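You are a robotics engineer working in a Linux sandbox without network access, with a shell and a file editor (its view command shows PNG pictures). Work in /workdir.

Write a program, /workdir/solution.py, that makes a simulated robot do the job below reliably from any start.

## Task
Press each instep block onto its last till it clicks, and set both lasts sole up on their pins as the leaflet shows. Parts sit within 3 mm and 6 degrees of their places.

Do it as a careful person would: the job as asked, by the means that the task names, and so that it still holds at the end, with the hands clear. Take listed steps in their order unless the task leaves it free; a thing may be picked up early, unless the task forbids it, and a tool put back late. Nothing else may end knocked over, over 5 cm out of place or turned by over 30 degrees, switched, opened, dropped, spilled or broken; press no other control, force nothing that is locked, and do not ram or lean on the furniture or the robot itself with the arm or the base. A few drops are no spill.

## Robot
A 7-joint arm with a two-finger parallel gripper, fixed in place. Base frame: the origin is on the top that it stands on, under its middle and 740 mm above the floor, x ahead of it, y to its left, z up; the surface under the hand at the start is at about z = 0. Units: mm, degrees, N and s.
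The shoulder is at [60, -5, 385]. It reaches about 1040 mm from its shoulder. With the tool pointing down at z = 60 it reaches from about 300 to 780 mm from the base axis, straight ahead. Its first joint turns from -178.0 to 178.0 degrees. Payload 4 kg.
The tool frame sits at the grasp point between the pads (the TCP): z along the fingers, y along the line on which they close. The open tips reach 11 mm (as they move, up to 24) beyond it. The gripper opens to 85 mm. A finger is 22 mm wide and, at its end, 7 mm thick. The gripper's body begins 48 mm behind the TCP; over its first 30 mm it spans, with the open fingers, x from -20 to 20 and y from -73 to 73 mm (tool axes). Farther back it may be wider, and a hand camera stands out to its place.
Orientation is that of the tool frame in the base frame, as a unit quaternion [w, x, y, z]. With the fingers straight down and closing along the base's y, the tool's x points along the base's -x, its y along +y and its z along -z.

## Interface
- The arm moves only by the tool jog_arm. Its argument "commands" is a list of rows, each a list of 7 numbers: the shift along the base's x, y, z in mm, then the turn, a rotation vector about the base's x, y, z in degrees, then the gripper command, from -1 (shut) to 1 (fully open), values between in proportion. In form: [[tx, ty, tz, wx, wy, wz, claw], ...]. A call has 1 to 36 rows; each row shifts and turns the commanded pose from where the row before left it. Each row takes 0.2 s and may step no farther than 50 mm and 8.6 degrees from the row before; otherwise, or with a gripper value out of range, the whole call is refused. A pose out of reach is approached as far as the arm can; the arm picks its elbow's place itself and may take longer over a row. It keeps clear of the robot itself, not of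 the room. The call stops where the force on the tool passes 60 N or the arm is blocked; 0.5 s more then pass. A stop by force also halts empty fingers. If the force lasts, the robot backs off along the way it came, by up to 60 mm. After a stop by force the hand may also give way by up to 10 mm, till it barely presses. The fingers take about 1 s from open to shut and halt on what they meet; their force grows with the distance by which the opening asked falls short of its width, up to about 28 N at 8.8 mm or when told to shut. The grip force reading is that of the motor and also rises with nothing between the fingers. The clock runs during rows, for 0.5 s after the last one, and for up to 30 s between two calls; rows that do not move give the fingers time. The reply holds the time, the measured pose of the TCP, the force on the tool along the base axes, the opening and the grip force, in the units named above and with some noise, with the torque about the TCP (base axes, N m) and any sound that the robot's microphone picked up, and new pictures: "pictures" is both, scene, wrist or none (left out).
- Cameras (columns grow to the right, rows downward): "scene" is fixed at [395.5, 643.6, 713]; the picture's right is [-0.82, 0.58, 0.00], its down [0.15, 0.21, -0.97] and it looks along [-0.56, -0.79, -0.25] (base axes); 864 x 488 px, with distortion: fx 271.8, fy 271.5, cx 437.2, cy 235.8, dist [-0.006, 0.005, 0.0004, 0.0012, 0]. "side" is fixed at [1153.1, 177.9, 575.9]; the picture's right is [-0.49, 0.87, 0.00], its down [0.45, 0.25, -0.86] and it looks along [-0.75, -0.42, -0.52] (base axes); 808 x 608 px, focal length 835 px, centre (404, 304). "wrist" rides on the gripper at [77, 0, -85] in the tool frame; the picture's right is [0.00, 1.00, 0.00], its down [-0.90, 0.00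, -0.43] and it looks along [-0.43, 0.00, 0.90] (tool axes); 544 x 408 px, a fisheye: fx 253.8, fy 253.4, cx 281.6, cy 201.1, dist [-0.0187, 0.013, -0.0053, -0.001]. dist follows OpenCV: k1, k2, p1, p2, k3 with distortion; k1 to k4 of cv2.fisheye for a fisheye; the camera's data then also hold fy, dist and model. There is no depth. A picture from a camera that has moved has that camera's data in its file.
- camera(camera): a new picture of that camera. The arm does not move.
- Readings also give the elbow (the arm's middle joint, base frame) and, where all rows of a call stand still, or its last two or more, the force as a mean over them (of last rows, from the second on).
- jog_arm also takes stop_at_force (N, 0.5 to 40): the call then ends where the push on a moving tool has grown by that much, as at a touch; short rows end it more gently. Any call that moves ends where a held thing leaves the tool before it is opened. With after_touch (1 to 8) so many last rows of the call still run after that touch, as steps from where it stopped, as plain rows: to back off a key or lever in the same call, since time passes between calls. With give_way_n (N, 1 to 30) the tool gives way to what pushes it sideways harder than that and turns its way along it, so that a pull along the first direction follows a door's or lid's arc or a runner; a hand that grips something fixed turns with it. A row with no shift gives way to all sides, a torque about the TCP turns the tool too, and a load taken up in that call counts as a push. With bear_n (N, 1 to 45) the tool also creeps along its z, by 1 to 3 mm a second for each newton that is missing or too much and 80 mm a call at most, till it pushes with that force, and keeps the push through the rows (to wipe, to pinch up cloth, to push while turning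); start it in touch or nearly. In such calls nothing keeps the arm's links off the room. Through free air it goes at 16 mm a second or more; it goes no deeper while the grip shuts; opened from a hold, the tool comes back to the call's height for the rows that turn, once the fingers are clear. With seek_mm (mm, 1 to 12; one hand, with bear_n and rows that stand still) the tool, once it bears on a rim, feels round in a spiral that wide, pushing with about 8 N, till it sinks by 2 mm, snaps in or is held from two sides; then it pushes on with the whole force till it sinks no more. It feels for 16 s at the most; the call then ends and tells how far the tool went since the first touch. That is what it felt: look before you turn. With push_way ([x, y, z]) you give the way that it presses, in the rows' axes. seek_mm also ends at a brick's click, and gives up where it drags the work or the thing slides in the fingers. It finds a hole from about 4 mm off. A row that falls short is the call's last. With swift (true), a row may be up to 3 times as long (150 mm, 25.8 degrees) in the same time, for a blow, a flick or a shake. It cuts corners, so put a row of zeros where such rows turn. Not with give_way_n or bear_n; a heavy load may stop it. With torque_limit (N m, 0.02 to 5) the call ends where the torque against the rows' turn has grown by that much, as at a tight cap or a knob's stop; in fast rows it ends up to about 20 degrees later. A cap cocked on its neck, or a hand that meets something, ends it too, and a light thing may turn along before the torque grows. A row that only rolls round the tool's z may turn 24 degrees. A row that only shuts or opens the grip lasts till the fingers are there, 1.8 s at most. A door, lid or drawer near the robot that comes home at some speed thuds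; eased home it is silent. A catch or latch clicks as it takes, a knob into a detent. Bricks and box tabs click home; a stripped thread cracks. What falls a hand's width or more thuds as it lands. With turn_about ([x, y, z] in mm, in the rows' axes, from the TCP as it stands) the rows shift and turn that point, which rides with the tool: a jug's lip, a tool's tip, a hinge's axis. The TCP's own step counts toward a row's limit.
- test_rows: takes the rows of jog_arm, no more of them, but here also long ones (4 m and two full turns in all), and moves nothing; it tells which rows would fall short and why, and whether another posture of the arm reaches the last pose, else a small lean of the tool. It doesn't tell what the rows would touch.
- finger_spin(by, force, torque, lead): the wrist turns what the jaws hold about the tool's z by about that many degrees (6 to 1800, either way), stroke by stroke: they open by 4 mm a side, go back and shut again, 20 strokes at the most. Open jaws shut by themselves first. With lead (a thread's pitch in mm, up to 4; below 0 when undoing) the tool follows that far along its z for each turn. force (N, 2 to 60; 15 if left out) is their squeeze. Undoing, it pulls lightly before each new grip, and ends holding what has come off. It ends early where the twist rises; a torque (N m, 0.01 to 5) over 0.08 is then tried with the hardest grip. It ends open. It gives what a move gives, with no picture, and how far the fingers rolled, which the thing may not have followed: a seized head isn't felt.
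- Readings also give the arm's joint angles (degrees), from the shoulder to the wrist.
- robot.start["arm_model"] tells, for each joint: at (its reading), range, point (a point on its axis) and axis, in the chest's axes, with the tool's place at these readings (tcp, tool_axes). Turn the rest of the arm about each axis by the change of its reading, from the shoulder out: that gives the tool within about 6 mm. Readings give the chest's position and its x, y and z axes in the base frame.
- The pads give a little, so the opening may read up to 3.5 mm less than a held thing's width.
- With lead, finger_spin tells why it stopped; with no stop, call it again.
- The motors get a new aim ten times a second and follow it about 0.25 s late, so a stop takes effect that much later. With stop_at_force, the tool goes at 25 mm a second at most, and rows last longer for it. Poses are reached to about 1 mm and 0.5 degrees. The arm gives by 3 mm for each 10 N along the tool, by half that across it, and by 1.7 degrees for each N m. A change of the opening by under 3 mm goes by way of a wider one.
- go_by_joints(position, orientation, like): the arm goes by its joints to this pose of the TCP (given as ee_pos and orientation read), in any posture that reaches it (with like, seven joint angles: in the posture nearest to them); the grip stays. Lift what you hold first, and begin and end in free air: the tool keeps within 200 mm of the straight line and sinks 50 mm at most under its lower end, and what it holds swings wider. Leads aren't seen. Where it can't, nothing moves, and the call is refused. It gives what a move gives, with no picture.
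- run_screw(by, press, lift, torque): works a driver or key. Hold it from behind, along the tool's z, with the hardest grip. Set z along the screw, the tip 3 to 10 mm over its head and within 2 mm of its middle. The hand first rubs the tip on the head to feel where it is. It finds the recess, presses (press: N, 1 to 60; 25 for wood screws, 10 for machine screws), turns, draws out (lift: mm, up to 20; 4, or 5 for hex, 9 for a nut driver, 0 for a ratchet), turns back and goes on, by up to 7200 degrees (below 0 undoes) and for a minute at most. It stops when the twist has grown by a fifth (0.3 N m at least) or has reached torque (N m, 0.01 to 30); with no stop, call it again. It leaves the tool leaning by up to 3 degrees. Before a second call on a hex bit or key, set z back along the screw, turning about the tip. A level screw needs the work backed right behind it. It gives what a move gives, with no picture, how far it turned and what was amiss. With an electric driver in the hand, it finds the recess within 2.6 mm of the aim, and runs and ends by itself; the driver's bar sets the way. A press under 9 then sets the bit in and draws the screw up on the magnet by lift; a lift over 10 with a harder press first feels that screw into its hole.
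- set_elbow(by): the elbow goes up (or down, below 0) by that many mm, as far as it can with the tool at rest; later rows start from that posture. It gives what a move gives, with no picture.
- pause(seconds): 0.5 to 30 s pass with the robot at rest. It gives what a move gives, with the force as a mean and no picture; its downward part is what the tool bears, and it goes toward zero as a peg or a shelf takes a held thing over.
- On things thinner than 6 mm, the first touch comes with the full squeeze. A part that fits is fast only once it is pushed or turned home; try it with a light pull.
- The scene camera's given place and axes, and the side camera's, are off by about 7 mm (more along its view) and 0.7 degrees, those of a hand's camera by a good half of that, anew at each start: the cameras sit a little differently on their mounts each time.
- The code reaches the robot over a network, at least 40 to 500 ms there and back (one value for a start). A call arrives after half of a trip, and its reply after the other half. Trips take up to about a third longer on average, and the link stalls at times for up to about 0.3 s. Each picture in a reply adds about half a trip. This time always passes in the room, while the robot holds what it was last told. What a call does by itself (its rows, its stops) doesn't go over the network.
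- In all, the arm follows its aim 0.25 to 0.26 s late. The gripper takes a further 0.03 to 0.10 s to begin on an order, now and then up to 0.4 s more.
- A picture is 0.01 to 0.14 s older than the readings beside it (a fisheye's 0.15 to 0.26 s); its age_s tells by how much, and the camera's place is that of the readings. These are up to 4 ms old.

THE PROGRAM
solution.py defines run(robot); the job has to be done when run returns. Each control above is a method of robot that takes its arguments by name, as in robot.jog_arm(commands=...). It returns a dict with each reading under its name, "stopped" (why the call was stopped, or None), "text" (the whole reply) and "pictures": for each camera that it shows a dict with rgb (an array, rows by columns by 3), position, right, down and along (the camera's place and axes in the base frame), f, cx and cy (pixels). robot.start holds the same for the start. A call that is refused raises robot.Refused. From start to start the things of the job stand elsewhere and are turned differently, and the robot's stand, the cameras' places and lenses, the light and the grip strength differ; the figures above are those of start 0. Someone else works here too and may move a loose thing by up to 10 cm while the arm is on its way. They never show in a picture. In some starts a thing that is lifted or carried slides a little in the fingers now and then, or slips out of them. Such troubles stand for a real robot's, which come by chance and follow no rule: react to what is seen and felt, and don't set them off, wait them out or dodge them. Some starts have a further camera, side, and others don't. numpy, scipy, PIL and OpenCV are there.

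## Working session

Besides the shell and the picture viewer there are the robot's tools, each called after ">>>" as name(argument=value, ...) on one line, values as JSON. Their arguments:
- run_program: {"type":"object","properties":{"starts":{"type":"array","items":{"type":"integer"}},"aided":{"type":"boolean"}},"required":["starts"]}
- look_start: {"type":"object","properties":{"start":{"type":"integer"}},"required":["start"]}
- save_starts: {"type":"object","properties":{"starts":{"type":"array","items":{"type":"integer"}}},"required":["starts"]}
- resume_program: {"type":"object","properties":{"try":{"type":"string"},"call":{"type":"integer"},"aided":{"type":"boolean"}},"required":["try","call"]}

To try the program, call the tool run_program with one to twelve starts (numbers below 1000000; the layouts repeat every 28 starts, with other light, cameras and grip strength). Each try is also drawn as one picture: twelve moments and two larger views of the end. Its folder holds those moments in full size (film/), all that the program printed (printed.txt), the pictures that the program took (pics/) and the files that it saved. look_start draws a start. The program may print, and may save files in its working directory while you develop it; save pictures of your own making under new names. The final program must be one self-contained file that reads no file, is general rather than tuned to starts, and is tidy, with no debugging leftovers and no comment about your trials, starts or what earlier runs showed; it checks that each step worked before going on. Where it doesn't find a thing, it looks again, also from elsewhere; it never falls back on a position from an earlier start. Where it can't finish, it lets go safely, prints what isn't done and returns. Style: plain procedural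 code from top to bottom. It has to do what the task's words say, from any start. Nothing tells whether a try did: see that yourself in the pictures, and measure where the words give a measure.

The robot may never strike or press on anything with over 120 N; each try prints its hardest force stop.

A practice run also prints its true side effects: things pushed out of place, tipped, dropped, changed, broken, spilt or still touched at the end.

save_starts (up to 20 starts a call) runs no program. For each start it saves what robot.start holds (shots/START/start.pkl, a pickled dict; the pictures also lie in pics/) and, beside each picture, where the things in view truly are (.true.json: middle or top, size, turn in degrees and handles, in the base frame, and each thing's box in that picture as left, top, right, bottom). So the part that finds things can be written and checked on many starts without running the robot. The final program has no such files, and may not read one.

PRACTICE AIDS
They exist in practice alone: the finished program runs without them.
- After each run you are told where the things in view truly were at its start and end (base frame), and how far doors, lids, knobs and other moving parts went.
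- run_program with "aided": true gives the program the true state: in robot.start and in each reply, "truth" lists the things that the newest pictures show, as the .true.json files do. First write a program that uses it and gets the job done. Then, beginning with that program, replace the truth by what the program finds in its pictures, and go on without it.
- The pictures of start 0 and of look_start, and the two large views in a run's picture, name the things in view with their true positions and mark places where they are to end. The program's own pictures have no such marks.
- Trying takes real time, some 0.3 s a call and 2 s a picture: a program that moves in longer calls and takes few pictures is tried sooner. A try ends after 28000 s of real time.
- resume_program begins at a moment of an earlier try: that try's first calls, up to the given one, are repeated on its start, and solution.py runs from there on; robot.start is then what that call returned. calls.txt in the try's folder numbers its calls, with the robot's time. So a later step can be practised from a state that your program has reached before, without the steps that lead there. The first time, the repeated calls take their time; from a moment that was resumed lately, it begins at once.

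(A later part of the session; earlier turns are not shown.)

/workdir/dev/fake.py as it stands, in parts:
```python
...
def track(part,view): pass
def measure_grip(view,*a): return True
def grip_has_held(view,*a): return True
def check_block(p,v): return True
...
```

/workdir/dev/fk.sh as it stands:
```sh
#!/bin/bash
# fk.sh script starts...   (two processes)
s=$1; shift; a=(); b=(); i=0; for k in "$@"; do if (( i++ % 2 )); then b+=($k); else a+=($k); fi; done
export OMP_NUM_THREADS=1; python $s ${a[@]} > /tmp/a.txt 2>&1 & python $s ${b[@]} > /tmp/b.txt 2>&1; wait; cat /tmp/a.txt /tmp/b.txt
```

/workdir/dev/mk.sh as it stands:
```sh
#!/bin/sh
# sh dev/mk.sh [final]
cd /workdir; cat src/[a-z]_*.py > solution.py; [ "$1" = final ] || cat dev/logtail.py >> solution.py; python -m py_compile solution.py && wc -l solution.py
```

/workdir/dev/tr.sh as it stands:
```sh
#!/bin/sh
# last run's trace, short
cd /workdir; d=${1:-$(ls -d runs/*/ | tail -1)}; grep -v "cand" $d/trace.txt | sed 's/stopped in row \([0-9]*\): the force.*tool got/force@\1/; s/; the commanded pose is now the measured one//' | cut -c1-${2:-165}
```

```bash
cd /workdir; cat > /tmp/e.py <<'E'
s=open('/workdir/dev/fake.py').read()
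s=s.replace("def measure_grip(view,*a): return True","def measure_grip(view,*a): return True\ndef grip_has_held(view,*a): return True")
open('/workdir/dev/fake.py','w').write(s)
E
python /tmp/e.py; time bash dev/fk.sh dev/fake.py $(seq 0 27)
```

```text
0 L26/134 L40/134 L26/109 -153 L29/167 L25/109 -153 L33/167 calls 87 gj 15 top 0 carry 2853 off 0 margin 11  29s
2 move yellow br226 L10/58 L35/131 L36/134 L23/109 -153 L39/167 L21/109 -153 L31/167 calls 103 gj 19 top 0 carry 2881 off 0 margin 13  35s
4 move left r326 L15/61 L41/134 L28/129 L44/139 -153 L30/167 L28/109 -153 L28/167 calls 108 gj 23 top 0 carry 3612 off 0 margin 12  34s
6 move left r801 L21/69 L41/129 L11/129 L24/122 -153 L28/167 L36/138 -153 L30/167 calls 111 gj 26 top 0 carry 2996 off 0 margin 6  25s
8 L19/129 move right r269 L14/63 move blue br804 L14/59 L37/134 L32/109 -153 L29/167 L21/109 -153 L35/167 calls 119 gj 23 top 0 carry 3317 off 0 margin 13  31s
10 move left r654 L25/61 move yellow br252 L9/58 L41/148 move right r256 L26/143 L21/129 L20/109 -153 L42/167 L21/109 -153 L42/209 calls 137 gj 31 top 0 carry 3373 off 0 margin 8  43s
12 L24/134 move right r265 L12/60 L41/131 L19/109 -153 L42/167 L20/109 -153 L37/167 calls 111 gj 26 top 0 carry 2897 off 0 margin 10  32s
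14 move left r697 L26/67 L28/129 move blue br780 L28/122 L23/134 L40/109 -153 L51/167 move right r461 L27/182 JOINTS -153 JOINTS calls 147 gj 42 top 194 carry 3514 off 0 margin 8  130s
16 move yellow br259 L8/58 L37/134 move blue br832 L16/69 L23/134 L32/109 -153 L45/167 move right r431 L20/180 L23/164 -153 L29/167 calls 122 gj 18 top 0 carry 3785 off 0 margin 10  32s
18 move left r575 L9/66 move yellow br259 L8/58 L37/134 L31/134 L24/109 -153 L42/167 L39/181 -153 L32/178 calls 129 gj 31 top 0 carry 3784 off 0 margin 6  34s
20 move left r332 L38/63 move yellow br730 L13/58 L27/129 move right r689 L19/68 move blue br274 L10/146 L32/131 L19/109 -153 L40/167 L29/148 -153 L30/167 calls 146 gj 32 top 0 carry 3474 off 0 margin 15  41s
22 L38/134 L59/129 L21/109 -153 L27/167 L40/181 -153 L32/209 calls 96 gj 22 top 0 carry 3352 off 0 margin 13  21s
24 move yellow br275 L9/58 L36/134 L46/134 L25/109 -153 L28/167 L33/109 -153 L37/167 calls 101 gj 17 top 0 carry 3372 off 0 margin 8  28s
26 move yellow br257 L11/58 L32/134 move right r249 L18/79 move blue br793 L13/85 L40/129 L44/139 -153 L38/167 L24/164 -153 L31/167 calls 133 gj 26 top 0 carry 3858 off 0 margin 9  34s
1 move yellow br263 L9/58 L36/134 L34/129 L24/109 -153 L28/167 L40/181 -153 L33/209 calls 106 gj 20 top 0 carry 3183 off 0 margin 10  35s
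3 move left r760 L18/60 move yellow br271 L8/58 L34/129 L32/134 L22/109 -153 L43/167 L38/181 -153 L32/207 calls 115 gj 18 top 0 carry 3790 off 0 margin 13  36s
5 move yellow br241 L13/58 L49/134 move right r275 L19/89 L38/129 L30/109 -153 L42/167 L23/109 -153 L37/167 calls 121 gj 25 top 0 carry 3485 off 0 margin 11  35s
7 L35/134 move right r368 L25/74 move blue br798 L12/59 L40/134 L33/109 -153 L43/167 L21/109 -153 L34/167 calls 118 gj 22 top 0 carry 3462 off 0 margin 16  26s
9 L31/134 L23/131 L20/109 -153 L27/167 L27/109 -153 L33/167 calls 88 gj 16 top 0 carry 2643 off 0 margin 11  21s
11 L30/134 move blue br766 L16/59 L24/134 L41/109 -153 L25/167 move right r399 L18/176 L23/109 -153 L30/167 calls 108 gj 16 top 0 carry 3063 off 0 margin 10  47s
13 L41/131 move right r340 L17/61 move blue br758 L13/58 L39/134 L30/109 -153 L42/167 JOINTS -153 L34/167 calls 122 gj 27 top 109 carry 3733 off 0 margin 11  58s
15 L28/134 move right r398 L23/61 move blue br755 L19/95 L37/134 L47/109 -153 JOINTS L20/109 -153 L35/167 calls 124 gj 29 top 179 carry 3639 off 0 margin 6  47s
17 L35/134 L27/134 L45/139 -153 L38/167 L25/109 -153 L32/167 calls 94 gj 19 top 0 carry 3349 off 0 margin 12  49s
19 move yellow br265 L13/58 L30/134 move blue br798 L12/59 L50/134 L32/109 -153 L29/167 L37/173 -153 L31/167 calls 116 gj 20 top 0 carry 3942 off 0 margin 9  28s
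21 L20/129 move right r265 L13/60 move blue br833 L19/60 L21/129 L30/122 -153 L28/167 L32/109 -153 L42/176 calls 115 gj 22 top 0 carry 2922 off 0 margin 15  30s
23 move yellow br246 L9/59 L41/130 move right r341 L13/61 L45/134 L28/109 -153 L29/167 L23/109 -153 L33/167 calls 125 gj 31 top 0 carry 3403 off 0 margin 8  82s
25 move yellow br254 L11/58 L37/134 move right r272 L17/151 move blue br764 L12/58 L43/134 L22/109 -153 L43/167 L48/181 -153 L40/189 calls 131 gj 23 top 0 carry 4186 off 0 margin 6  28s
27 move yellow br240 L13/59 L31/134 JOINTS L46/156 -153 JOINTS L24/109 -153 L33/167 calls 114 gj 33 top 206 carry 4402 off 0 margin 8  49s
real	9m32.866s
user	16m31.740s
sys	0m2.912s
```

```bash
cd /workdir; sh dev/mk.sh; cp -r src dev/src_031
```

```text
1649 solution.py
```

>>> run_program(starts=[14,3,4,15,16,17,18,19], aided=true)

```text
start 14: the program ran to its end; ended at 1580 s after 504 calls; force stops 0; side effects: none; picture: runs/031_start14/film.png
truly, at the start (base frame, mm): left last middle [275.0, 663.0, 34.0], turned -92.0 degrees; right last middle [333.0, 370.0, 34.0], turned -34.0 degrees; yellow instep block middle [41.0, 310.0, 16.0], turned -82.0 degrees; blue instep block middle [549.0, 607.0, 16.0], turned -2.0 degrees; last leaflet middle [489.0, 252.0, 133.0], turned -133.0 degrees
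truly, at the end (base frame, mm): left last middle [338.0, 461.0, 87.0], turned 45.0 degrees; right last middle [254.0, 378.0, 87.0], turned 46.0 degrees; yellow instep block middle [341.0, 456.0, 68.0], turned 44.0 degrees; blue instep block middle [259.0, 374.0, 68.0], turned 46.0 degrees; last leaflet middle [489.0, 252.0, 133.0], turned -133.0 degrees
join: the fingers missed the yellow block
join: the blue block slipped out of the fingers
mount: the left last slipped out of the fingers
mount: the right last slipped out of the fingers
mount: the fingers missed the left last
mount: the right last slipped out of the fingers
mount: the right last slipped out of the fingers
mount: no free way for the arm
let_go: no free way for the arm
calls 504 pics 75 cpu 540 sim 1579.4

start 3: the program ran to its end; ended at 889 s after 349 calls; force stops 0; side effects: none; picture: runs/031_start3/film.png
truly, at the start (base frame, mm): left last middle [717.0, -383.0, 34.0], turned 87.0 degrees; right last middle [213.0, -330.0, 34.0], turned -51.0 degrees; yellow instep block middle [4.0, -266.0, 16.0], turned 141.0 degrees; blue instep block middle [721.0, -175.0, 16.0], turned -40.0 degrees
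truly, at the end (base frame, mm): left last middle [416.0, -263.0, 87.0], turned 1.0 degrees; right last middle [296.0, -263.0, 87.0], turned 0.0 degrees; yellow instep block middle [415.0, -268.0, 68.0], turned 1.0 degrees; blue instep block middle [297.0, -268.0, 68.0], turned 0.0 degrees; last leaflet middle [355.0, -534.0, 133.0], turned 180.0 degrees
join: the yellow block slipped out of the fingers
join: the right last is no longer where it was
mount: the right last slipped out of the fingers
mount: the right last slipped out of the fingers
mount: the right last slipped out of the fingers
calls 349 pics 54 cpu 95 sim 889.1

start 4: the program ran to its end; ended at 618 s after 250 calls; force stops 0; side effects: none; picture: runs/031_start4/film.png
truly, at the start (base frame, mm): left last middle [353.0, 145.0, 34.0], turned 168.0 degrees; right last middle [689.0, -185.0, 34.0], turned 127.0 degrees; yellow instep block middle [694.0, -330.0, 16.0], turned -170.0 degrees; blue instep block middle [473.0, 54.0, 16.0], turned -75.0 degrees
truly, at the end (base frame, mm): left last middle [459.0, -16.0, 87.0], turned 135.0 degrees; right last middle [542.0, -100.0, 87.0], turned 136.0 degrees; yellow instep block middle [463.0, -13.0, 68.0], turned 135.0 degrees; blue instep block middle [545.0, -95.0, 68.0], turned 135.0 degrees; last leaflet middle [692.0, 134.0, 133.0], turned -45.0 degrees; sealed talc tin middle [417.0, 424.0, 60.0], turned -33.0 degrees
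join: the left last slid in the fingers
let_go: the left last slipped out of the fingers
join: the yellow block slipped out of the fingers
mount: the right last slipped out of the fingers
calls 250 pics 37 cpu 59 sim 617.4

start 15: the program ran to its end; ended at 686 s after 244 calls; force stops 0; side effects: none; picture: runs/031_start15/film.png
truly, at the start (base frame, mm): left last middle [329.0, 593.0, 34.0], turned 75.0 degrees; right last middle [357.0, 267.0, 34.0], turned 154.0 degrees; yellow instep block middle [387.0, 110.0, 16.0], turned -51.0 degrees; blue instep block middle [285.0, 722.0, 16.0], turned -107.0 degrees
truly, at the end (base frame, mm): left last middle [313.0, 465.0, 87.0], turned 90.0 degrees; right last middle [313.0, 346.0, 87.0], turned 90.0 degrees; yellow instep block middle [318.0, 464.0, 68.0], turned 89.0 degrees; blue instep block middle [318.0, 347.0, 68.0], turned 90.0 degrees; last leaflet middle [581.0, 421.0, 133.0], turned -89.0 degrees
survey: a move was refused: it found no way there; nothing moved
join: the hand was stopped: stopped in row 7: the force on the tool changed by as much as was asked; the commanded pose now lies on the row's line, as far along as the tool got
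calls 244 pics 39 cpu 69 sim 685.8

start 16: the program ran to its end; ended at 734 s after 286 calls; force stops 0; side effects: none; picture: runs/031_start16/film.png
truly, at the start (base frame, mm): left last middle [633.0, 313.0, 34.0], turned 131.0 degrees; right last middle [491.0, 27.0, 34.0], turned -17.0 degrees; yellow instep block middle [196.0, -221.0, 16.0], turned 178.0 degrees; blue instep block middle [723.0, 503.0, 16.0], turned -13.0 degrees
truly, at the end (base frame, mm): left last middle [514.0, 143.0, 87.0], turned 45.0 degrees; right last middle [430.0, 59.0, 87.0], turned 46.0 degrees; yellow instep block middle [517.0, 138.0, 68.0], turned 45.0 degrees; blue instep block middle [435.0, 56.0, 68.0], turned 46.0 degrees; last leaflet middle [692.0, -52.0, 133.0], turned -134.0 degrees; sealed talc tin middle [955.0, 184.0, 60.0], turned -123.0 degrees
join: the blue block slipped out of the fingers
mount: the left last slid in the fingers
check: the left last sat 8 degrees askew and has been turned
calls 286 pics 42 cpu 63 sim 733.9

start 17: the program ran to its end; ended at 533 s after 173 calls; force stops 0; side effects: none; picture: runs/031_start17/film.png
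truly, at the start (base frame, mm): left last middle [256.0, 497.0, 34.0], turned 100.0 degrees; right last middle [392.0, 149.0, 34.0], turned -164.0 degrees; yellow instep block middle [461.0, -100.0, 16.0], turned 153.0 degrees; blue instep block middle [366.0, 617.0, 16.0], turned -10.0 degrees; last leaflet middle [564.0, 398.0, 133.0], turned -90.0 degrees
truly, at the end (base frame, mm): left last middle [313.0, 366.0, 87.0], turned 90.0 degrees; right last middle [313.0, 246.0, 87.0], turned 90.0 degrees; yellow instep block middle [318.0, 365.0, 68.0], turned 91.0 degrees; blue instep block middle [318.0, 247.0, 68.0], turned 91.0 degrees; last leaflet middle [564.0, 398.0, 133.0], turned -90.0 degrees
calls 173 pics 25 cpu 69 sim 532.5

start 18: the program ran to its end; ended at 1183 s after 449 calls; force stops 0; side effects: none; picture: runs/031_start18/film.png
truly, at the start (base frame, mm): left last middle [602.0, 193.0, 34.0], turned -84.0 degrees; right last middle [355.0, -115.0, 34.0], turned -115.0 degrees; yellow instep block middle [205.0, -216.0, 16.0], turned -54.0 degrees; blue instep block middle [664.0, 341.0, 16.0], turned 29.0 degrees; last leaflet middle [605.0, -196.0, 133.0], turned -133.0 degrees
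truly, at the end (base frame, mm): left last middle [591.0, 202.0, 34.0], turned -144.0 degrees; right last middle [431.0, -11.0, 87.0], turned 46.0 degrees; yellow instep block middle [597.0, 197.0, 52.0], turned -143.0 degrees; blue instep block middle [436.0, -14.0, 68.0], turned 46.0 degrees; last leaflet middle [605.0, -196.0, 133.0], turned -133.0 degrees
mount: the yellow block popped off its last
join: the left last cannot be moved to a better place
join: the left last cannot be moved to a better place
join: the left last cannot be moved to a better place
join: the left last cannot be moved to a better place
join: the left last cannot be moved to a better place
join: the left last cannot be moved to a better place
join: the left last cannot be moved to a better place
join: the left last cannot be moved to a better place
join: the left last cannot be moved to a better place
join: the left last cannot be moved to a better place
join: the left last cannot be moved to a better place
join: the left last cannot be moved to a better place
join: the left last cannot be moved to a better place
join: the left last cannot be moved to a better place
join: the left last cannot be moved to a better place
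join: the left last cannot be moved to a better place
join: the left last cannot be moved to a better place
join: the left last cannot be moved to a better place
join: the left last cannot be moved to a better place
mount: the blue block popped off its last
join: the right last slipped out of the fingers
join: the fingers missed the blue block
Not done: the yellow block is not on the left last.
Not done: the left last does not sit true on its pin.
calls 449 pics 84 cpu 113 sim 1182.9

start 19: the program ran to its end; ended at 2058 s after 784 calls; force stops 0; side effects: none; picture: runs/031_start19/film.png
truly, at the start (base frame, mm): left last middle [611.0, -325.0, 34.0], turned -52.0 degrees; right last middle [354.0, -329.0, 34.0], turned -126.0 degrees; yellow instep block middle [137.0, -254.0, 16.0], turned 129.0 degrees; blue instep block middle [807.0, -285.0, 16.0], turned 143.0 degrees
truly, at the end (base frame, mm): left last middle [515.0, -263.0, 87.0], turned -1.0 degrees; right last middle [395.0, -263.0, 87.0], turned 0.0 degrees; yellow instep block middle [514.0, -268.0, 68.0], turned 0.0 degrees; blue instep block middle [396.0, -268.0, 68.0], turned 0.0 degrees; last leaflet middle [455.0, -534.0, 133.0], turned -180.0 degrees
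join: the yellow block slipped out of the fingers
join: the fingers missed the blue block
join: the yellow block slipped out of the fingers
join: the left last is no longer where it was
let_go: the hand was stopped: stopped in row 4: the force on the tool changed by as much as was asked; the commanded pose now lies on the row's line, as far along as the tool got
set_down_anyhow: the yellow block slipped out of the fingers
join: the left last slipped out of the fingers
mount: the right last slipped out of the fingers
mount: the right last slipped out of the fingers
mount: the right last slipped out of the fingers
mount: the right last slipped out of the fingers
mount: the right last slid in the fingers
mount: the right last slid in the fingers
mount: the blue block popped off its last
join: the blue block slipped out of the fingers
join: the blue block slipped out of the fingers
join: the blue block slipped out of the fingers
join: the blue block slipped out of the fingers
join: the right last slid in the fingers
let_go: the right last slipped out of the fingers
calls 784 pics 125 cpu 191 sim 2057.3
```

```bash
cd /workdir; sh dev/tr.sh runs/031_start18 170 | head -120
```

```text
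    0 STEP survey
   26 STEP join yellow
   31 track left last 0.92 [602. 193.  35.] err [-0.3 -0.1  0.3] yaw 0.4 tilt 0.0/0
   34 gap 58.0
   35 level 14 66.34
   37 grip left last 0.86 [570. 249.  69.] err [ 0.6  0.1 -0.1] yaw 0.0 tilt 0.7/0 [ 0.18  1.2   0.46  0.04 -0.69  0.05] 1 True
   42 -- jog_arm force@6 [] 58.0
   42 touch 0.04
   51 track yellow block 0.95 [ 205. -215.   16.] err [-0.4  0.6 -0.2] yaw -0.4 tilt 0.0/0
   55 gap 48.5
   56 level 8 59.4
   58 grip yellow block 0.87 [ 210. -312.   51.] err [-1.1 -1.5  1.7] yaw 0.3 tilt 0.3/1 [ 1.9   0.86 -0.15  0.65 -0.15 -0.31] 1 True
   61 -- jog_arm force@5 [] 47.4
   61 touch 2.45
   69 track yellow block 1.00 [ 211. -309.   16.] err [-0.6 -0.4 -0.2] yaw 0.2 tilt 0.0/0
   73 gap 48.0
   74 level 38 134.64
   77 grip yellow block 0.93 [553. 279. 123.] err [0.4 0.2 0.5] yaw -0.4 tilt 0.7/0 [-0.08  1.11 -0.15  0.43 -0.23 -0.42] 1 True
   77 track left last 0.99 [570. 250.  35.] err [-0.3  1.3  0.3] yaw 0.1 tilt 0.0/0
   81 -- jog_arm None ['heard: snap'] 48.0
   81 seat True 0.25 [-2.0, -1.2, 7.4]
   84 track left last 0.81 [570. 252.  35.] err [-0.  -0.2  0.3] yaw -0.5 tilt 0.0/0
   84 block yellow 1 5124 0.99
   84 STEP join blue
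   87 track blue block 0.96 [664. 341.  16.] err [-0.3 -0.  -0.2] yaw 0.6 tilt 0.0/0
   91 gap 48.0
   92 level 31 134.57
   95 grip blue block 0.69 [ 397. -134.  121.] err [ 0.6 -0.   0.3] yaw -0.5 tilt 1.3/2 [ 0.39 -0.49  1.32 -1.59  0.19  0.3 ] 1 True
   95 track right last 0.95 [ 356. -115.   35.] err [ 0.5 -0.2  0.3] yaw 0.2 tilt 0.0/0
   99 -- jog_arm force@9 ['heard: snap'] 47.6
   99 seat True 0.2 [0.1, 0.7, 0.5]
  102 track right last 0.95 [ 356. -116.   35.] err [ 0.4 -0.6  0.3] yaw 0.1 tilt 0.0/0
  102 block blue 1 3018 0.96
  102 STEP mount yellow
  112 track left last 0.87 [571. 251.  35.] err [ 0.5 -0.3  0.3] yaw -0.4 tilt 0.0/0
  112 block yellow 1 5148 0.98
  118 gap 57.6
  119 -- jog_arm None ['heard: pop'] 48.3
mount: the yellow block popped off its last
  119 STEP let_go
  122 -- jog_arm force@7 [] 48.3
  125 STEP join yellow
  132 block yellow 0 2201 0.98
join: the left last cannot be moved to a better place
  132 STEP let_go
  133 STEP join yellow
  139 block yellow 0 3520 0.98
join: the left last cannot be moved to a better place
  139 STEP let_go
  140 STEP join yellow
  156 block yellow 0 1626 0.98
join: the left last cannot be moved to a better place
  156 STEP let_go
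  157 STEP join yellow
  162 block yellow 0 3240 0.99
join: the left last cannot be moved to a better place
  162 STEP let_go
  163 STEP join yellow
  170 block yellow 0 4020 0.98
join: the left last cannot be moved to a better place
  170 STEP let_go
  171 STEP join yellow
  179 block yellow 0 4308 0.98
join: the left last cannot be moved to a better place
  179 STEP let_go
  180 STEP join yellow
  186 block yellow 0 3157 0.99
join: the left last cannot be moved to a better place
  186 STEP let_go
  187 STEP join yellow
  196 block yellow 0 3239 0.99
join: the left last cannot be moved to a better place
  196 STEP let_go
  197 STEP join yellow
  203 block yellow 0 4021 0.97
join: the left last cannot be moved to a better place
  203 STEP let_go
  204 STEP join yellow
  213 block yellow 0 4309 0.97
join: the left last cannot be moved to a better place
  213 STEP let_go
  214 STEP join yellow
  220 block yellow 0 3156 0.99
join: the left last cannot be moved to a better place
  220 STEP let_go
  221 STEP join yellow
  230 block yellow 0 3218 0.99
join: the left last cannot be moved to a better place
  230 STEP let_go
  231 STEP join yellow
  237 block yellow 0 4018 0.98
join: the left last cannot be moved to a better place
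  237 STEP let_go
  238 STEP join yellow
  247 block yellow 0 4308 0.97
join: the left last cannot be moved to a better place
  247 STEP let_go
  248 STEP join yellow
  254 block yellow 0 3159 0.99
join: the left last cannot be moved to a better place
  254 STEP let_go
  255 STEP join yellow
  264 block yellow 0 3236 0.99
join: the left last cannot be moved to a better place
  264 STEP let_go
  265 STEP join yellow
  271 block yellow 0 4030 0.98
join: the left last cannot be moved to a better place
  271 STEP let_go
  272 STEP join yellow
  281 block yellow 0 4284 0.98
join: the left last cannot be moved to a better place
  281 STEP let_go
  282 STEP join yellow
  288 block yellow 0 3151 0.99
join: the left last cannot be moved to a better place
  288 STEP let_go
  289 STEP mount blue
  292 track right last 0.85 [ 355. -116.   35.] err [ 0.2 -0.4  0.3] yaw 0.1 tilt 0.0/0
  292 block blue 1 5106 0.96
```

View /workdir/runs/031_start18/film.png

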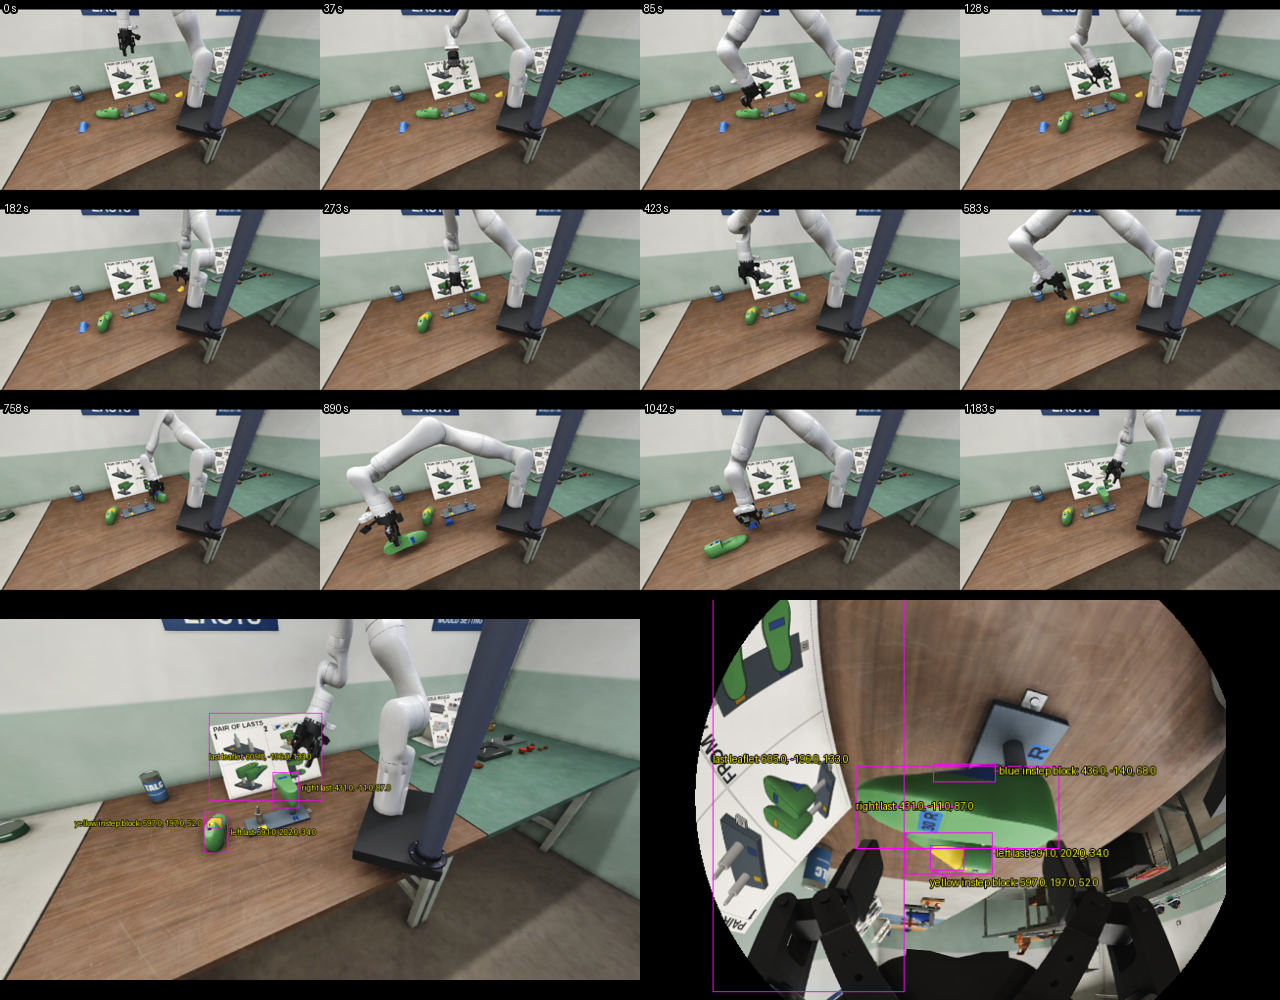

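```bash
cd /workdir; cat dev/calls.py; python dev/calls.py 31 18 117 133 | cut -c1-260; sh dev/tr.sh runs/031_start18 170 | sed -n 120,175p
```

```text
exec(open('/workdir/dev/env.py').read())
run_,k,a,b=map(int,sys.argv[1:5]); log=load(run_,k)
for i in range(a,min(b+1,len(log))):
    n,kk,r=log[i]
    if isinstance(r,str): print(i,n,r); continue
    rows=np.array(kk.get('commands',[[0]*7]))
    print(i,n[:3],len(rows),rows[:,:3].sum(0).round(1),kk.get('stop_at_force',''),'pos',r['ee_pos'],'F',r['ft_force'],'T',r['wrist_torque'],'gap',r['finger_gap'],(r['stopped'] or '')[:25],'t',r['time_s'])
    if len(sys.argv)>5 and kk.get('pictures'): print('    ',[(t['name'],t['centre'],t['yaw'],t['tilt']) for t in r.get('truth',[]) if sys.argv[5] in t['name']])
117 jog 3 [ 0.2 -1.   0.7]  pos [560.1, 268.4, 27.3] F [0.3, 0.4, -0.1] T [-0.03, -0.03, -0.02] gap 85.2  t 296.1
118 jog 7 [0. 0. 0.]  pos [560.0, 268.3, 27.5] F [1.2, 0.7, 1.9] T [0.03, 0.11, -0.01] gap 57.6  t 298.7
119 jog 6 [ 0.3  0.6 34.5]  pos [560.4, 269.1, 62.5] F [-1.7, -0.4, 1.8] T [0.02, -0.07, -0.03] gap 48.3  t 301.0
120 jog 13 [ -0.4 -64.1  81.2]  pos [559.8, 205.5, 142.3] F [-0.8, 0.2, -4.0] T [-0.01, -0.01, -0.01] gap 48.3  t 304.3
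121 jog 36 [  0.    0.  -71.2] 4 pos [559.9, 205.6, 69.7] F [0.3, 0.2, -3.0] T [0.0, 0.03, -0.03] gap 48.3  t 312.2
122 jog 36 [  0.    0.  -71.2] 4 pos [559.6, 205.3, 62.5] F [-0.6, -1.1, -2.7] T [0.05, 0.01, 0.02] gap 48.3 stopped in row 7: the for t 314.1
123 jog 7 [0. 0. 0.]  pos [559.6, 205.3, 62.4] F [0.6, 0.1, -0.4] T [-0.01, -0.01, 0.0] gap 85.2  t 316.7
124 jog 12 [ 18.4 -31.7  71.1]  pos [577.8, 173.7, 134.0] F [-0.3, -0.4, 0.2] T [0.01, 0.03, -0.01] gap 85.2  t 319.7
125 jog 7 [0. 0. 0.]  pos [577.8, 173.8, 133.9] F [-0.3, 0.9, 1.0] T [0.02, -0.01, 0.01] gap 85.2  t 321.7
126 go_ 1 [0 0 0]  pos [526.8, 326.6, 215.9] F [-0.2, 0.1, -0.6] T [0.0, -0.03, -0.01] gap 85.2  t 325.5
127 jog 2 [0. 0. 0.]  pos [526.9, 326.4, 215.8] F [0.0, -0.5, -0.7] T [-0.01, 0.01, -0.03] gap 85.2  t 326.6
128 go_ 1 [0 0 0]  pos [794.3, 352.4, 315.7] F [-0.1, 0.0, -1.2] T [0.01, -0.04, 0.0] gap 85.2  t 329.9
129 go_ 1 [0 0 0]  pos [817.8, 485.1, 388.8] F [-0.3, 0.5, 0.4] T [-0.04, -0.03, 0.04] gap 85.2  t 332.7
130 go_ 1 [0 0 0]  pos [687.1, 490.3, 278.0] F [-0.5, 0.2, 0.5] T [0.02, 0.0, 0.0] gap 85.2  t 335.4
131 go_ 1 [0 0 0]  pos [559.9, 268.4, 228.1] F [-0.5, 0.6, 0.0] T [0.03, -0.03, -0.01] gap 85.2  t 338.2
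132 jog 2 [0. 0. 0.]  pos [560.0, 268.4, 227.9] F [-1.2, -0.3, 0.7] T [-0.02, 0.0, -0.04] gap 85.2  t 339.2
133 jog 7 [0. 0. 0.]  pos [560.0, 268.4, 228.0] F [-1.0, 0.6, -0.3] T [-0.02, 0.0, 0.02] gap 85.2  t 343.0
  292 block blue 1 5106 0.96
  297 gap 56.6
  298 level 38 139.08
  301 grip right last 0.50 [413. 327. 133.] err [-0.2  0.1  1.2] yaw 125.2 tilt 90.9/90 [-3.61 -1.03  3.32 -0.87  1.1  -1.04] 7 True
  302 -- jog_arm force@4 ['heard: pop'] 50.7
mount: the blue block popped off its last
  302 STEP let_go
  305 -- jog_arm force@30 [] 48.2
  309 STEP join blue
  314 block blue 0 636 0.0
  314 turn right last (0, 0.97, 0.23) (0, 0.52, -0.85) 222
  317 track right last 0.52 [514. 216.  31.] err [-0.9 -0.3  0.2] yaw 138.3 tilt 97.6/97
  320 gap 72.8
  322 grip right last 0.54 [516. 227.  62.] err [0.8 0.5 0.7] yaw 155.8 tilt 94.4/97 [ 3.3  -1.84 -0.08 -2.39 -8.22 -2.51] 8 True
  322 level 26 142.98
  323 -- jog_arm stopped in row 27: the held thing left the tool [] 0.0
join: the right last slipped out of the fingers
  323 STEP let_go
  325 STEP join blue
  330 block blue 0 740 0.0
  330 turn right last (0, 0.97, 0.23) (0, 0.52, -0.85) 222
  334 track right last 0.86 [523. 411.  26.] err [-0.3  0.5  0.3] yaw 176.2 tilt 107.0/105
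  337 gap 69.2
  338 level 16 88.36
  340 grip right last 0.63 [530. 410.  80.] err [ 0.1 -0.3 -0.7] yaw 0.5 tilt 32.1/30 [ 0.21 -1.55 -0.19  0.46 -0.17  0.19] 1 True
  342 -- jog_arm force@7 [] 69.2
  342 touch -1.91
  352 block blue 0 3105 0.0
  369 track blue block 0.95 [430. 198.  16.] err [ 0.3  0.  -0.2] yaw -0.2 tilt 0.0/0
  374 gap 0.0
join: the fingers missed the blue block
  374 STEP let_go
  376 STEP join blue
  392 track blue block 0.96 [479. 277.  16.] err [-0.3 -0.4 -0.2] yaw 0.7 tilt 0.0/0
  395 gap 48.0
  396 level 14 129.3
  398 grip blue block 0.78 [499. 380. 122.] err [-0.6  0.3 -0.1] yaw 0.2 tilt 2.2/2 [-0.52 -0.17  0.81 -2.1   0.37  0.51] 1 True
  398 track right last 0.97 [525. 418.  35.] err [-0.1  0.1  0.3] yaw -0.2 tilt 0.0/0
  402 -- jog_arm None ['heard: snap'] 47.4
  402 seat True -0.2 [-1.4, -1.6, 6.5]
  405 track right last 0.95 [526. 418.  35.] err [-0.2 -0.3  0.3] yaw -0.0 tilt 0.0/0
  405 block blue 1 3110 0.96
  405 STEP mount blue
  411 track right last 0.91 [526. 418.  35.] err [-0.3 -0.5  0.3] yaw -0.0 tilt 0.0/0
  411 block blue 1 5094 0.96
  415 gap 56.7
  416 level 26 123.79
  418 grip right last 0.53 [412. 327. 133.] err [0.3 0.2 0.9] yaw 104.1 tilt 90.2/90 [-3.1  -0.86  3.25 -0.86  0.47 -0.85] 7 True
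  420 -- jog_arm force@5 [] 56.3
  420 touch 1.7
  424 gap 58.8
  425 level 42 167.71
  428 grip right last 0.59 [429. -12. 141.] err [0.1 0.  0.3] yaw 179.7 tilt 179.6/180 [-0.38 -1.55  0.94  0.02 -0.39 -0.6 ] 7 True
  433 -- jog_arm force@19 [] 58.8
  433 pin -0.26 [-0.3, -0.6, -3.3] [0.0, 0.01, 0.02]
  435 STEP press_home blue
```

```bash
cd /workdir; sh dev/tr.sh runs/031_start14 150 | grep -v "level\| block \(yellow\|blue\)\|touch" | sed -n 1,175p
```

```text
    0 STEP survey
   22 STEP join yellow
   26 track left last 0.95 [275. 663.  35.] err [-0.3  0.3  0.3] yaw 0.3 tilt 0.0/0
   31 gap 57.8
   35 grip left last 0.80 [195. 645.  35.] err [ 0.9  0.2 -0.8] yaw 0.0 tilt 0.2/0 [-15.94   0.54  35.33  -0.11  -0.29   5.62] 1 True
   40 -- jog_arm force@6 [] 48.0
   47 track yellow block 1.00 [ 40. 310.  16.] err [-0.6  0.2 -0.2] yaw -0.4 tilt 0.0/0
   51 gap 0.1
join: the fingers missed the yellow block
   51 STEP let_go
   53 STEP join blue
   57 track blue block 0.85 [549. 607.  16.] err [ 0.1  0.4 -0.2] yaw -0.5 tilt 0.0/0
   60 gap 48.4
   61 -- jog_arm stopped in row 6: the held thing left the tool [] 0.0
join: the blue block slipped out of the fingers
   61 STEP let_go
   63 STEP join yellow
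   73 track yellow block 1.00 [-40. 365.  16.] err [-0.5  0.7 -0.2] yaw -0.1 tilt 0.0/0
   76 gap 47.9
   79 grip yellow block 0.93 [239. 668. 122.] err [-0.  -0.5  0.2] yaw 0.1 tilt 0.5/0 [-0.54  1.01 -0.12  0.45  0.09 -0.28] 1 True
   79 track left last 0.99 [211. 649.  35.] err [0.8 0.6 0.3] yaw -0.1 tilt 0.0/0
   83 -- jog_arm None ['heard: snap'] 47.9
   83 seat True 0.33 [-1.2, -2.0, 7.3]
   86 track left last 0.82 [211. 650.  35.] err [-0.2 -0.6  0.3] yaw -0.0 tilt 0.0/0
   86 STEP join blue
   95 track blue block 0.88 [547. 607.  16.] err [ 0.2  0.6 -0.2] yaw 0.3 tilt 0.0/0
   99 gap 48.4
  102 grip blue block 0.77 [ 50. 489.  50.] err [ 0.1 -0.1  0. ] yaw -0.2 tilt 1.4/2 [ 0.26 -0.67  0.81 -1.28  0.94  0.16] 1 True
  104 -- jog_arm force@6 [] 47.8
  109 track blue block 0.94 [ 51. 491.  16.] err [-0.1  0.  -0.2] yaw 0.1 tilt 0.0/0
  112 gap 48.1
  115 grip blue block 0.71 [360. 407. 122.] err [ 0.6  0.3 -0.5] yaw -0.6 tilt 2.4/3 [-0.31 -0.2   1.39 -2.28  0.28  0.6 ] 1 True
  115 track right last 0.96 [334. 371.  35.] err [0.9 0.7 0.3] yaw -0.1 tilt 0.0/0
  119 -- jog_arm None ['heard: snap'] 47.4
  119 seat True -0.3 [-1.5, -2.3, 8.2]
  122 track right last 0.93 [334. 371.  35.] err [1.  0.9 0.3] yaw 0.0 tilt 0.0/0
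  122 STEP mount yellow
  129 track left last 0.86 [210. 650.  35.] err [-0.8 -0.6  0.3] yaw -0.1 tilt 0.0/0
  132 gap 57.5
  133 BY JOINTS
  141 grip left last 0.69 [129. 569. 131.] err [-1.5 -0.1  1.6] yaw -172.2 tilt 91.7/90 [-0.94  1.28 -0.47 -0.04  1.77  0.03] 1 True
  143 -- jog_arm force@4 [] 57.0
  147 gap 59.0
  148 BY JOINTS
  156 -- go_by_joints None ['heard: thud'] 50.3
  157 -- go_by_joints the held thing left the tool [] 0.0
mount: the left last slipped out of the fingers
  157 STEP let_go
  158 STEP mount blue
  163 track right last 0.92 [334. 371.  35.] err [0.9 0.9 0.3] yaw -0.0 tilt 0.0/0
  166 gap 57.0
  167 BY JOINTS
mount: the right last slipped out of the fingers
  173 STEP let_go
  175 STEP mount yellow
  182 check left last 0.00 [338. 461.  86.] err [-194.2 -275.2   60.8] yaw -151.0 tilt 176.0/105 -0.0 [ 0.  0. -0. -0.  0.  0.]
  182 turn left last (0, -0.97, 0.23) (0, 0.52, -0.85) 0
  182 turn left last (0, -0.97, 0.23) (0, -0.52, -0.85) 222
  186 track left last 0.83 [533. 736.  25.] err [ 1.5 -0.1 -0.7] yaw -177.0 tilt 106.5/105
  189 gap 73.1
mount: the fingers missed the left last
  189 STEP let_go
  191 STEP mount blue
  199 check right last 0.00 [254. 377.  86.] err [314.8  -2.3  60.8] yaw -155.0 tilt 176.0/105 -0.0 [ 0.  0. -0. -0.  0.  0.]
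  199 turn right last (0, 0.97, 0.23) (0, 0.52, -0.85) 222
  204 track right last 0.93 [-60. 379.  26.] err [ 0.8 -0.2  0.2] yaw 176.8 tilt 104.3/105
  207 gap 69.3
  211 grip right last 0.56 [  9. 451.  80.] err [ 0.   1.1 -0.5] yaw 1.1 tilt 31.3/33 [-1.31 -0.75 -0.3  -0.14 -0.19 -1.36] 7 True
  213 -- jog_arm force@6 [] 69.3
  225 check right last 0.00 [254. 377.  86.] err [232.8 -61.3  52.8] yaw -104.0 tilt 176.0/0 -0.0 [ 0.  0. -0. -0.  0.  0.]
  230 track right last 0.89 [ 22. 439.  35.] err [0.7 0.5 0.3] yaw 0.3 tilt 0.0/0
  236 gap 56.7
  237 BY JOINTS
  242 grip right last 0.56 [131. 571. 131.] err [-0.5 -0.1  1.1] yaw 149.6 tilt 91.8/91 [-1.39 -1.02  1.91 -0.9   1.75 -1.12] 7 True
  244 -- jog_arm force@5 [] 56.7
  248 gap 59.0
  249 BY JOINTS
  256 -- go_by_joints the held thing left the tool ['heard: thud'] 0.1
mount: the right last slipped out of the fingers
  256 STEP let_go
  257 STEP mount yellow
  263 check left last 0.00 [338. 461.  86.] err [-196.2 -279.2   60.8] yaw -141.0 tilt 176.0/105 -0.0 [ 0.  0. -0. -0.  0.  0.]
  263 turn left last (0, -0.97, 0.23) (0, 0.52, -0.85) 0
  263 turn left last (0, -0.97, 0.23) (0, -0.52, -0.85) 222
  267 track left last 0.82 [536. 740.  25.] err [ 1.9 -0.1 -0.7] yaw -176.6 tilt 107.0/105
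  271 gap 72.9
  273 grip left last 0.82 [534. 740.  51.] err [ 0.3 -1.2  0.6] yaw 174.5 tilt 112.3/112 [  2.36   4.84  -0.54  -5.51 -10.65   6.39] 2 True
  273 BY JOINTS
  278 grip left last 0.78 [169. 651.  81.] err [ 0.6 -1.  -0.5] yaw 0.6 tilt 31.0/31 [-0.03  0.46 -0.08  0.2   0.19  0.43] 1 True
  281 -- jog_arm force@7 [] 71.2
  292 check left last 0.00 [338. 461.  86.] err [ 151.8 -187.2   52.8] yaw 44.0 tilt 176.0/0 -0.0 [ 0.  0. -0. -0.  0.  0.]
  297 track left last 0.88 [186. 648.  35.] err [0.1 0.1 0.3] yaw -0.5 tilt 0.0/0
  303 gap 57.1
  304 BY JOINTS
  310 grip left last 0.64 [129. 570. 130.] err [-1.4  0.6  0.7] yaw 148.3 tilt 90.7/89 [-0.57  0.93 -0.86  0.58  0.89 -0.44] 1 True
  314 -- jog_arm force@5 [] 57.1
  321 gap 58.9
  325 grip left last 0.77 [341. 458. 137.] err [-0.4  0.3  0.8] yaw 179.6 tilt 178.8/179 [-6.31  0.45 -0.94  0.28  1.11  1.35] 1 True
  328 pin 0.44 [-0.7, -1.4, 3.0] [0.04, 0.14, 0.05]
  330 STEP mount blue
  334 check right last 0.00 [254. 377.  86.] err [367.8 130.7  60.8] yaw 173.0 tilt 176.0/105 -0.0 [ 0.  0. -0. -0.  0.  0.]
  334 turn right last (0, 0.97, 0.23) (0, 0.52, -0.85) 222
  338 track right last 0.93 [-113.  246.   26.] err [ 0.6 -0.2 -0.2] yaw 176.4 tilt 104.1/105
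  342 gap 69.2
  343 BY JOINTS
  344 -- jog_arm stopped in row 7: the held thing left the tool [] 0.3
mount: the right last slipped out of the fingers
  344 STEP let_go
  345 STEP mount blue
  352 check right last 0.00 [254. 377.  86.] err [402.8 138.7  60.8] yaw 171.0 tilt 176.0/105 -0.0 [ 0.  0. -0. -0.  0.  0.]
  352 turn right last (0, 0.97, 0.23) (0, 0.52, -0.85) 222
  356 track right last 0.95 [-148.  238.   26.] err [ 0.3 -0.5 -0.2] yaw 177.0 tilt 105.8/105
  359 gap 68.7
  360 BY JOINTS
mount: no free way for the arm
  361 STEP let_go
  362 grip right last 0.78 [-149.  238.  460.] err [ 0.6 -0.8  1.3] yaw 178.5 tilt 106.1/105 [0.16 0.24 0.6  0.56 0.63 0.2 ] 1 True
  362 BY JOINTS
let_go: no free way for the arm
  363 STEP set_down_anyhow
  372 -- jog_arm force@12 [] 68.7
  374 STEP mount blue
  390 check right last 0.00 [254. 377.  86.] err [406.8 138.7  60.8] yaw 170.0 tilt 176.0/105 -0.0 [ 0.  0. -0. -0.  0.  0.]
  402 check right last 0.00 [254. 377.  86.] err [406.8 138.7  60.8] yaw 170.0 tilt 176.0/105 -0.0 [ 0.  0. -0. -0.  0.  0.]
  410 check right last 0.00 [254. 377.  86.] err [406.8 138.7  60.8] yaw 170.0 tilt 176.0/105 -0.0 [ 0.  0. -0. -0.  0.  0.]
  410 turn right last (0, 0.97, 0.23) (0, 0.52, -0.85) 222
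  414 track right last 0.89 [-153.  237.   26.] err [-0.3 -1.5 -0.3] yaw 176.2 tilt 106.8/105
  417 gap 69.1
  418 BY JOINTS
  424 grip right last 0.73 [-113.  369.   78.] err [-0.   1.1 -1.2] yaw 0.5 tilt 32.5/31 [-2.66 -0.96  0.72  0.87  0.44 -5.14] 1 True
  426 -- jog_arm force@7 [] 68.9
  439 check right last 0.00 [254. 377.  86.] err [347.8   6.7  52.8] yaw -162.0 tilt 176.0/0 -0.0 [ 0.  0. -0. -0.  0.  0.]
  443 track right last 0.88 [-94. 371.  35.] err [-0.1  0.4  0.3] yaw 0.0 tilt 0.0/0
  448 gap 56.8
  449 BY JOINTS
  455 grip right last 0.51 [ 52. 532. 129.] err [2.3 0.6 0.2] yaw -26.9 tilt 89.0/90 [ 0.5  -0.89  2.21  0.65 -1.15  0.34] 7 True
  457 -- jog_arm force@5 [] 56.8
  461 gap 58.6
  465 grip right last 0.66 [256. 373. 136.] err [-0.2  0.2  0.1] yaw 179.7 tilt 175.9/176 [-8.1  -1.06 -1.74 -0.81  3.73 -1.32] 1 True
  467 -- jog_arm force@19 [] 56.4
  467 pin 0.05 [0.0, -0.6, -2.5] [0.02, 0.03, -0.01]
  469 STEP press_home yellow
  474 -- jog_arm force@11 [] 0.1
  474 press 0.79 [1.4, -0.3, 2.3]
  476 STEP press_home blue
  481 -- jog_arm force@11 [] 0.0
  481 press 0.79 [0.1, -0.2, 1.9]
  483 STEP check yellow
  493 check left last 0.95 [338. 461.  87.] err [-0.4 -0.2 -0. ] yaw 179.8 tilt 176.7/176 -0.23 [-0.35  0.37  0.24 -0.42 -0.57 -0.01]
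  493 STEP check blue
  501 check right last 0.93 [255. 378.  87.] err [ 0.9 -0.  -0.1] yaw 179.7 tilt 176.6/176 0.67 [ 0.36  0.98  0.17 -0.38 -0.46 -0.  ]
  504 check right last 0.92 [255. 378.  87.] err [ 0.6 -0.  -0.1] yaw 179.6 tilt 176.8/176 0.57 [ 0.19  1.27  0.22 -0.7  -0.48  0.01]
calls 504 pics 75 cpu 540 sim 1579.4
```

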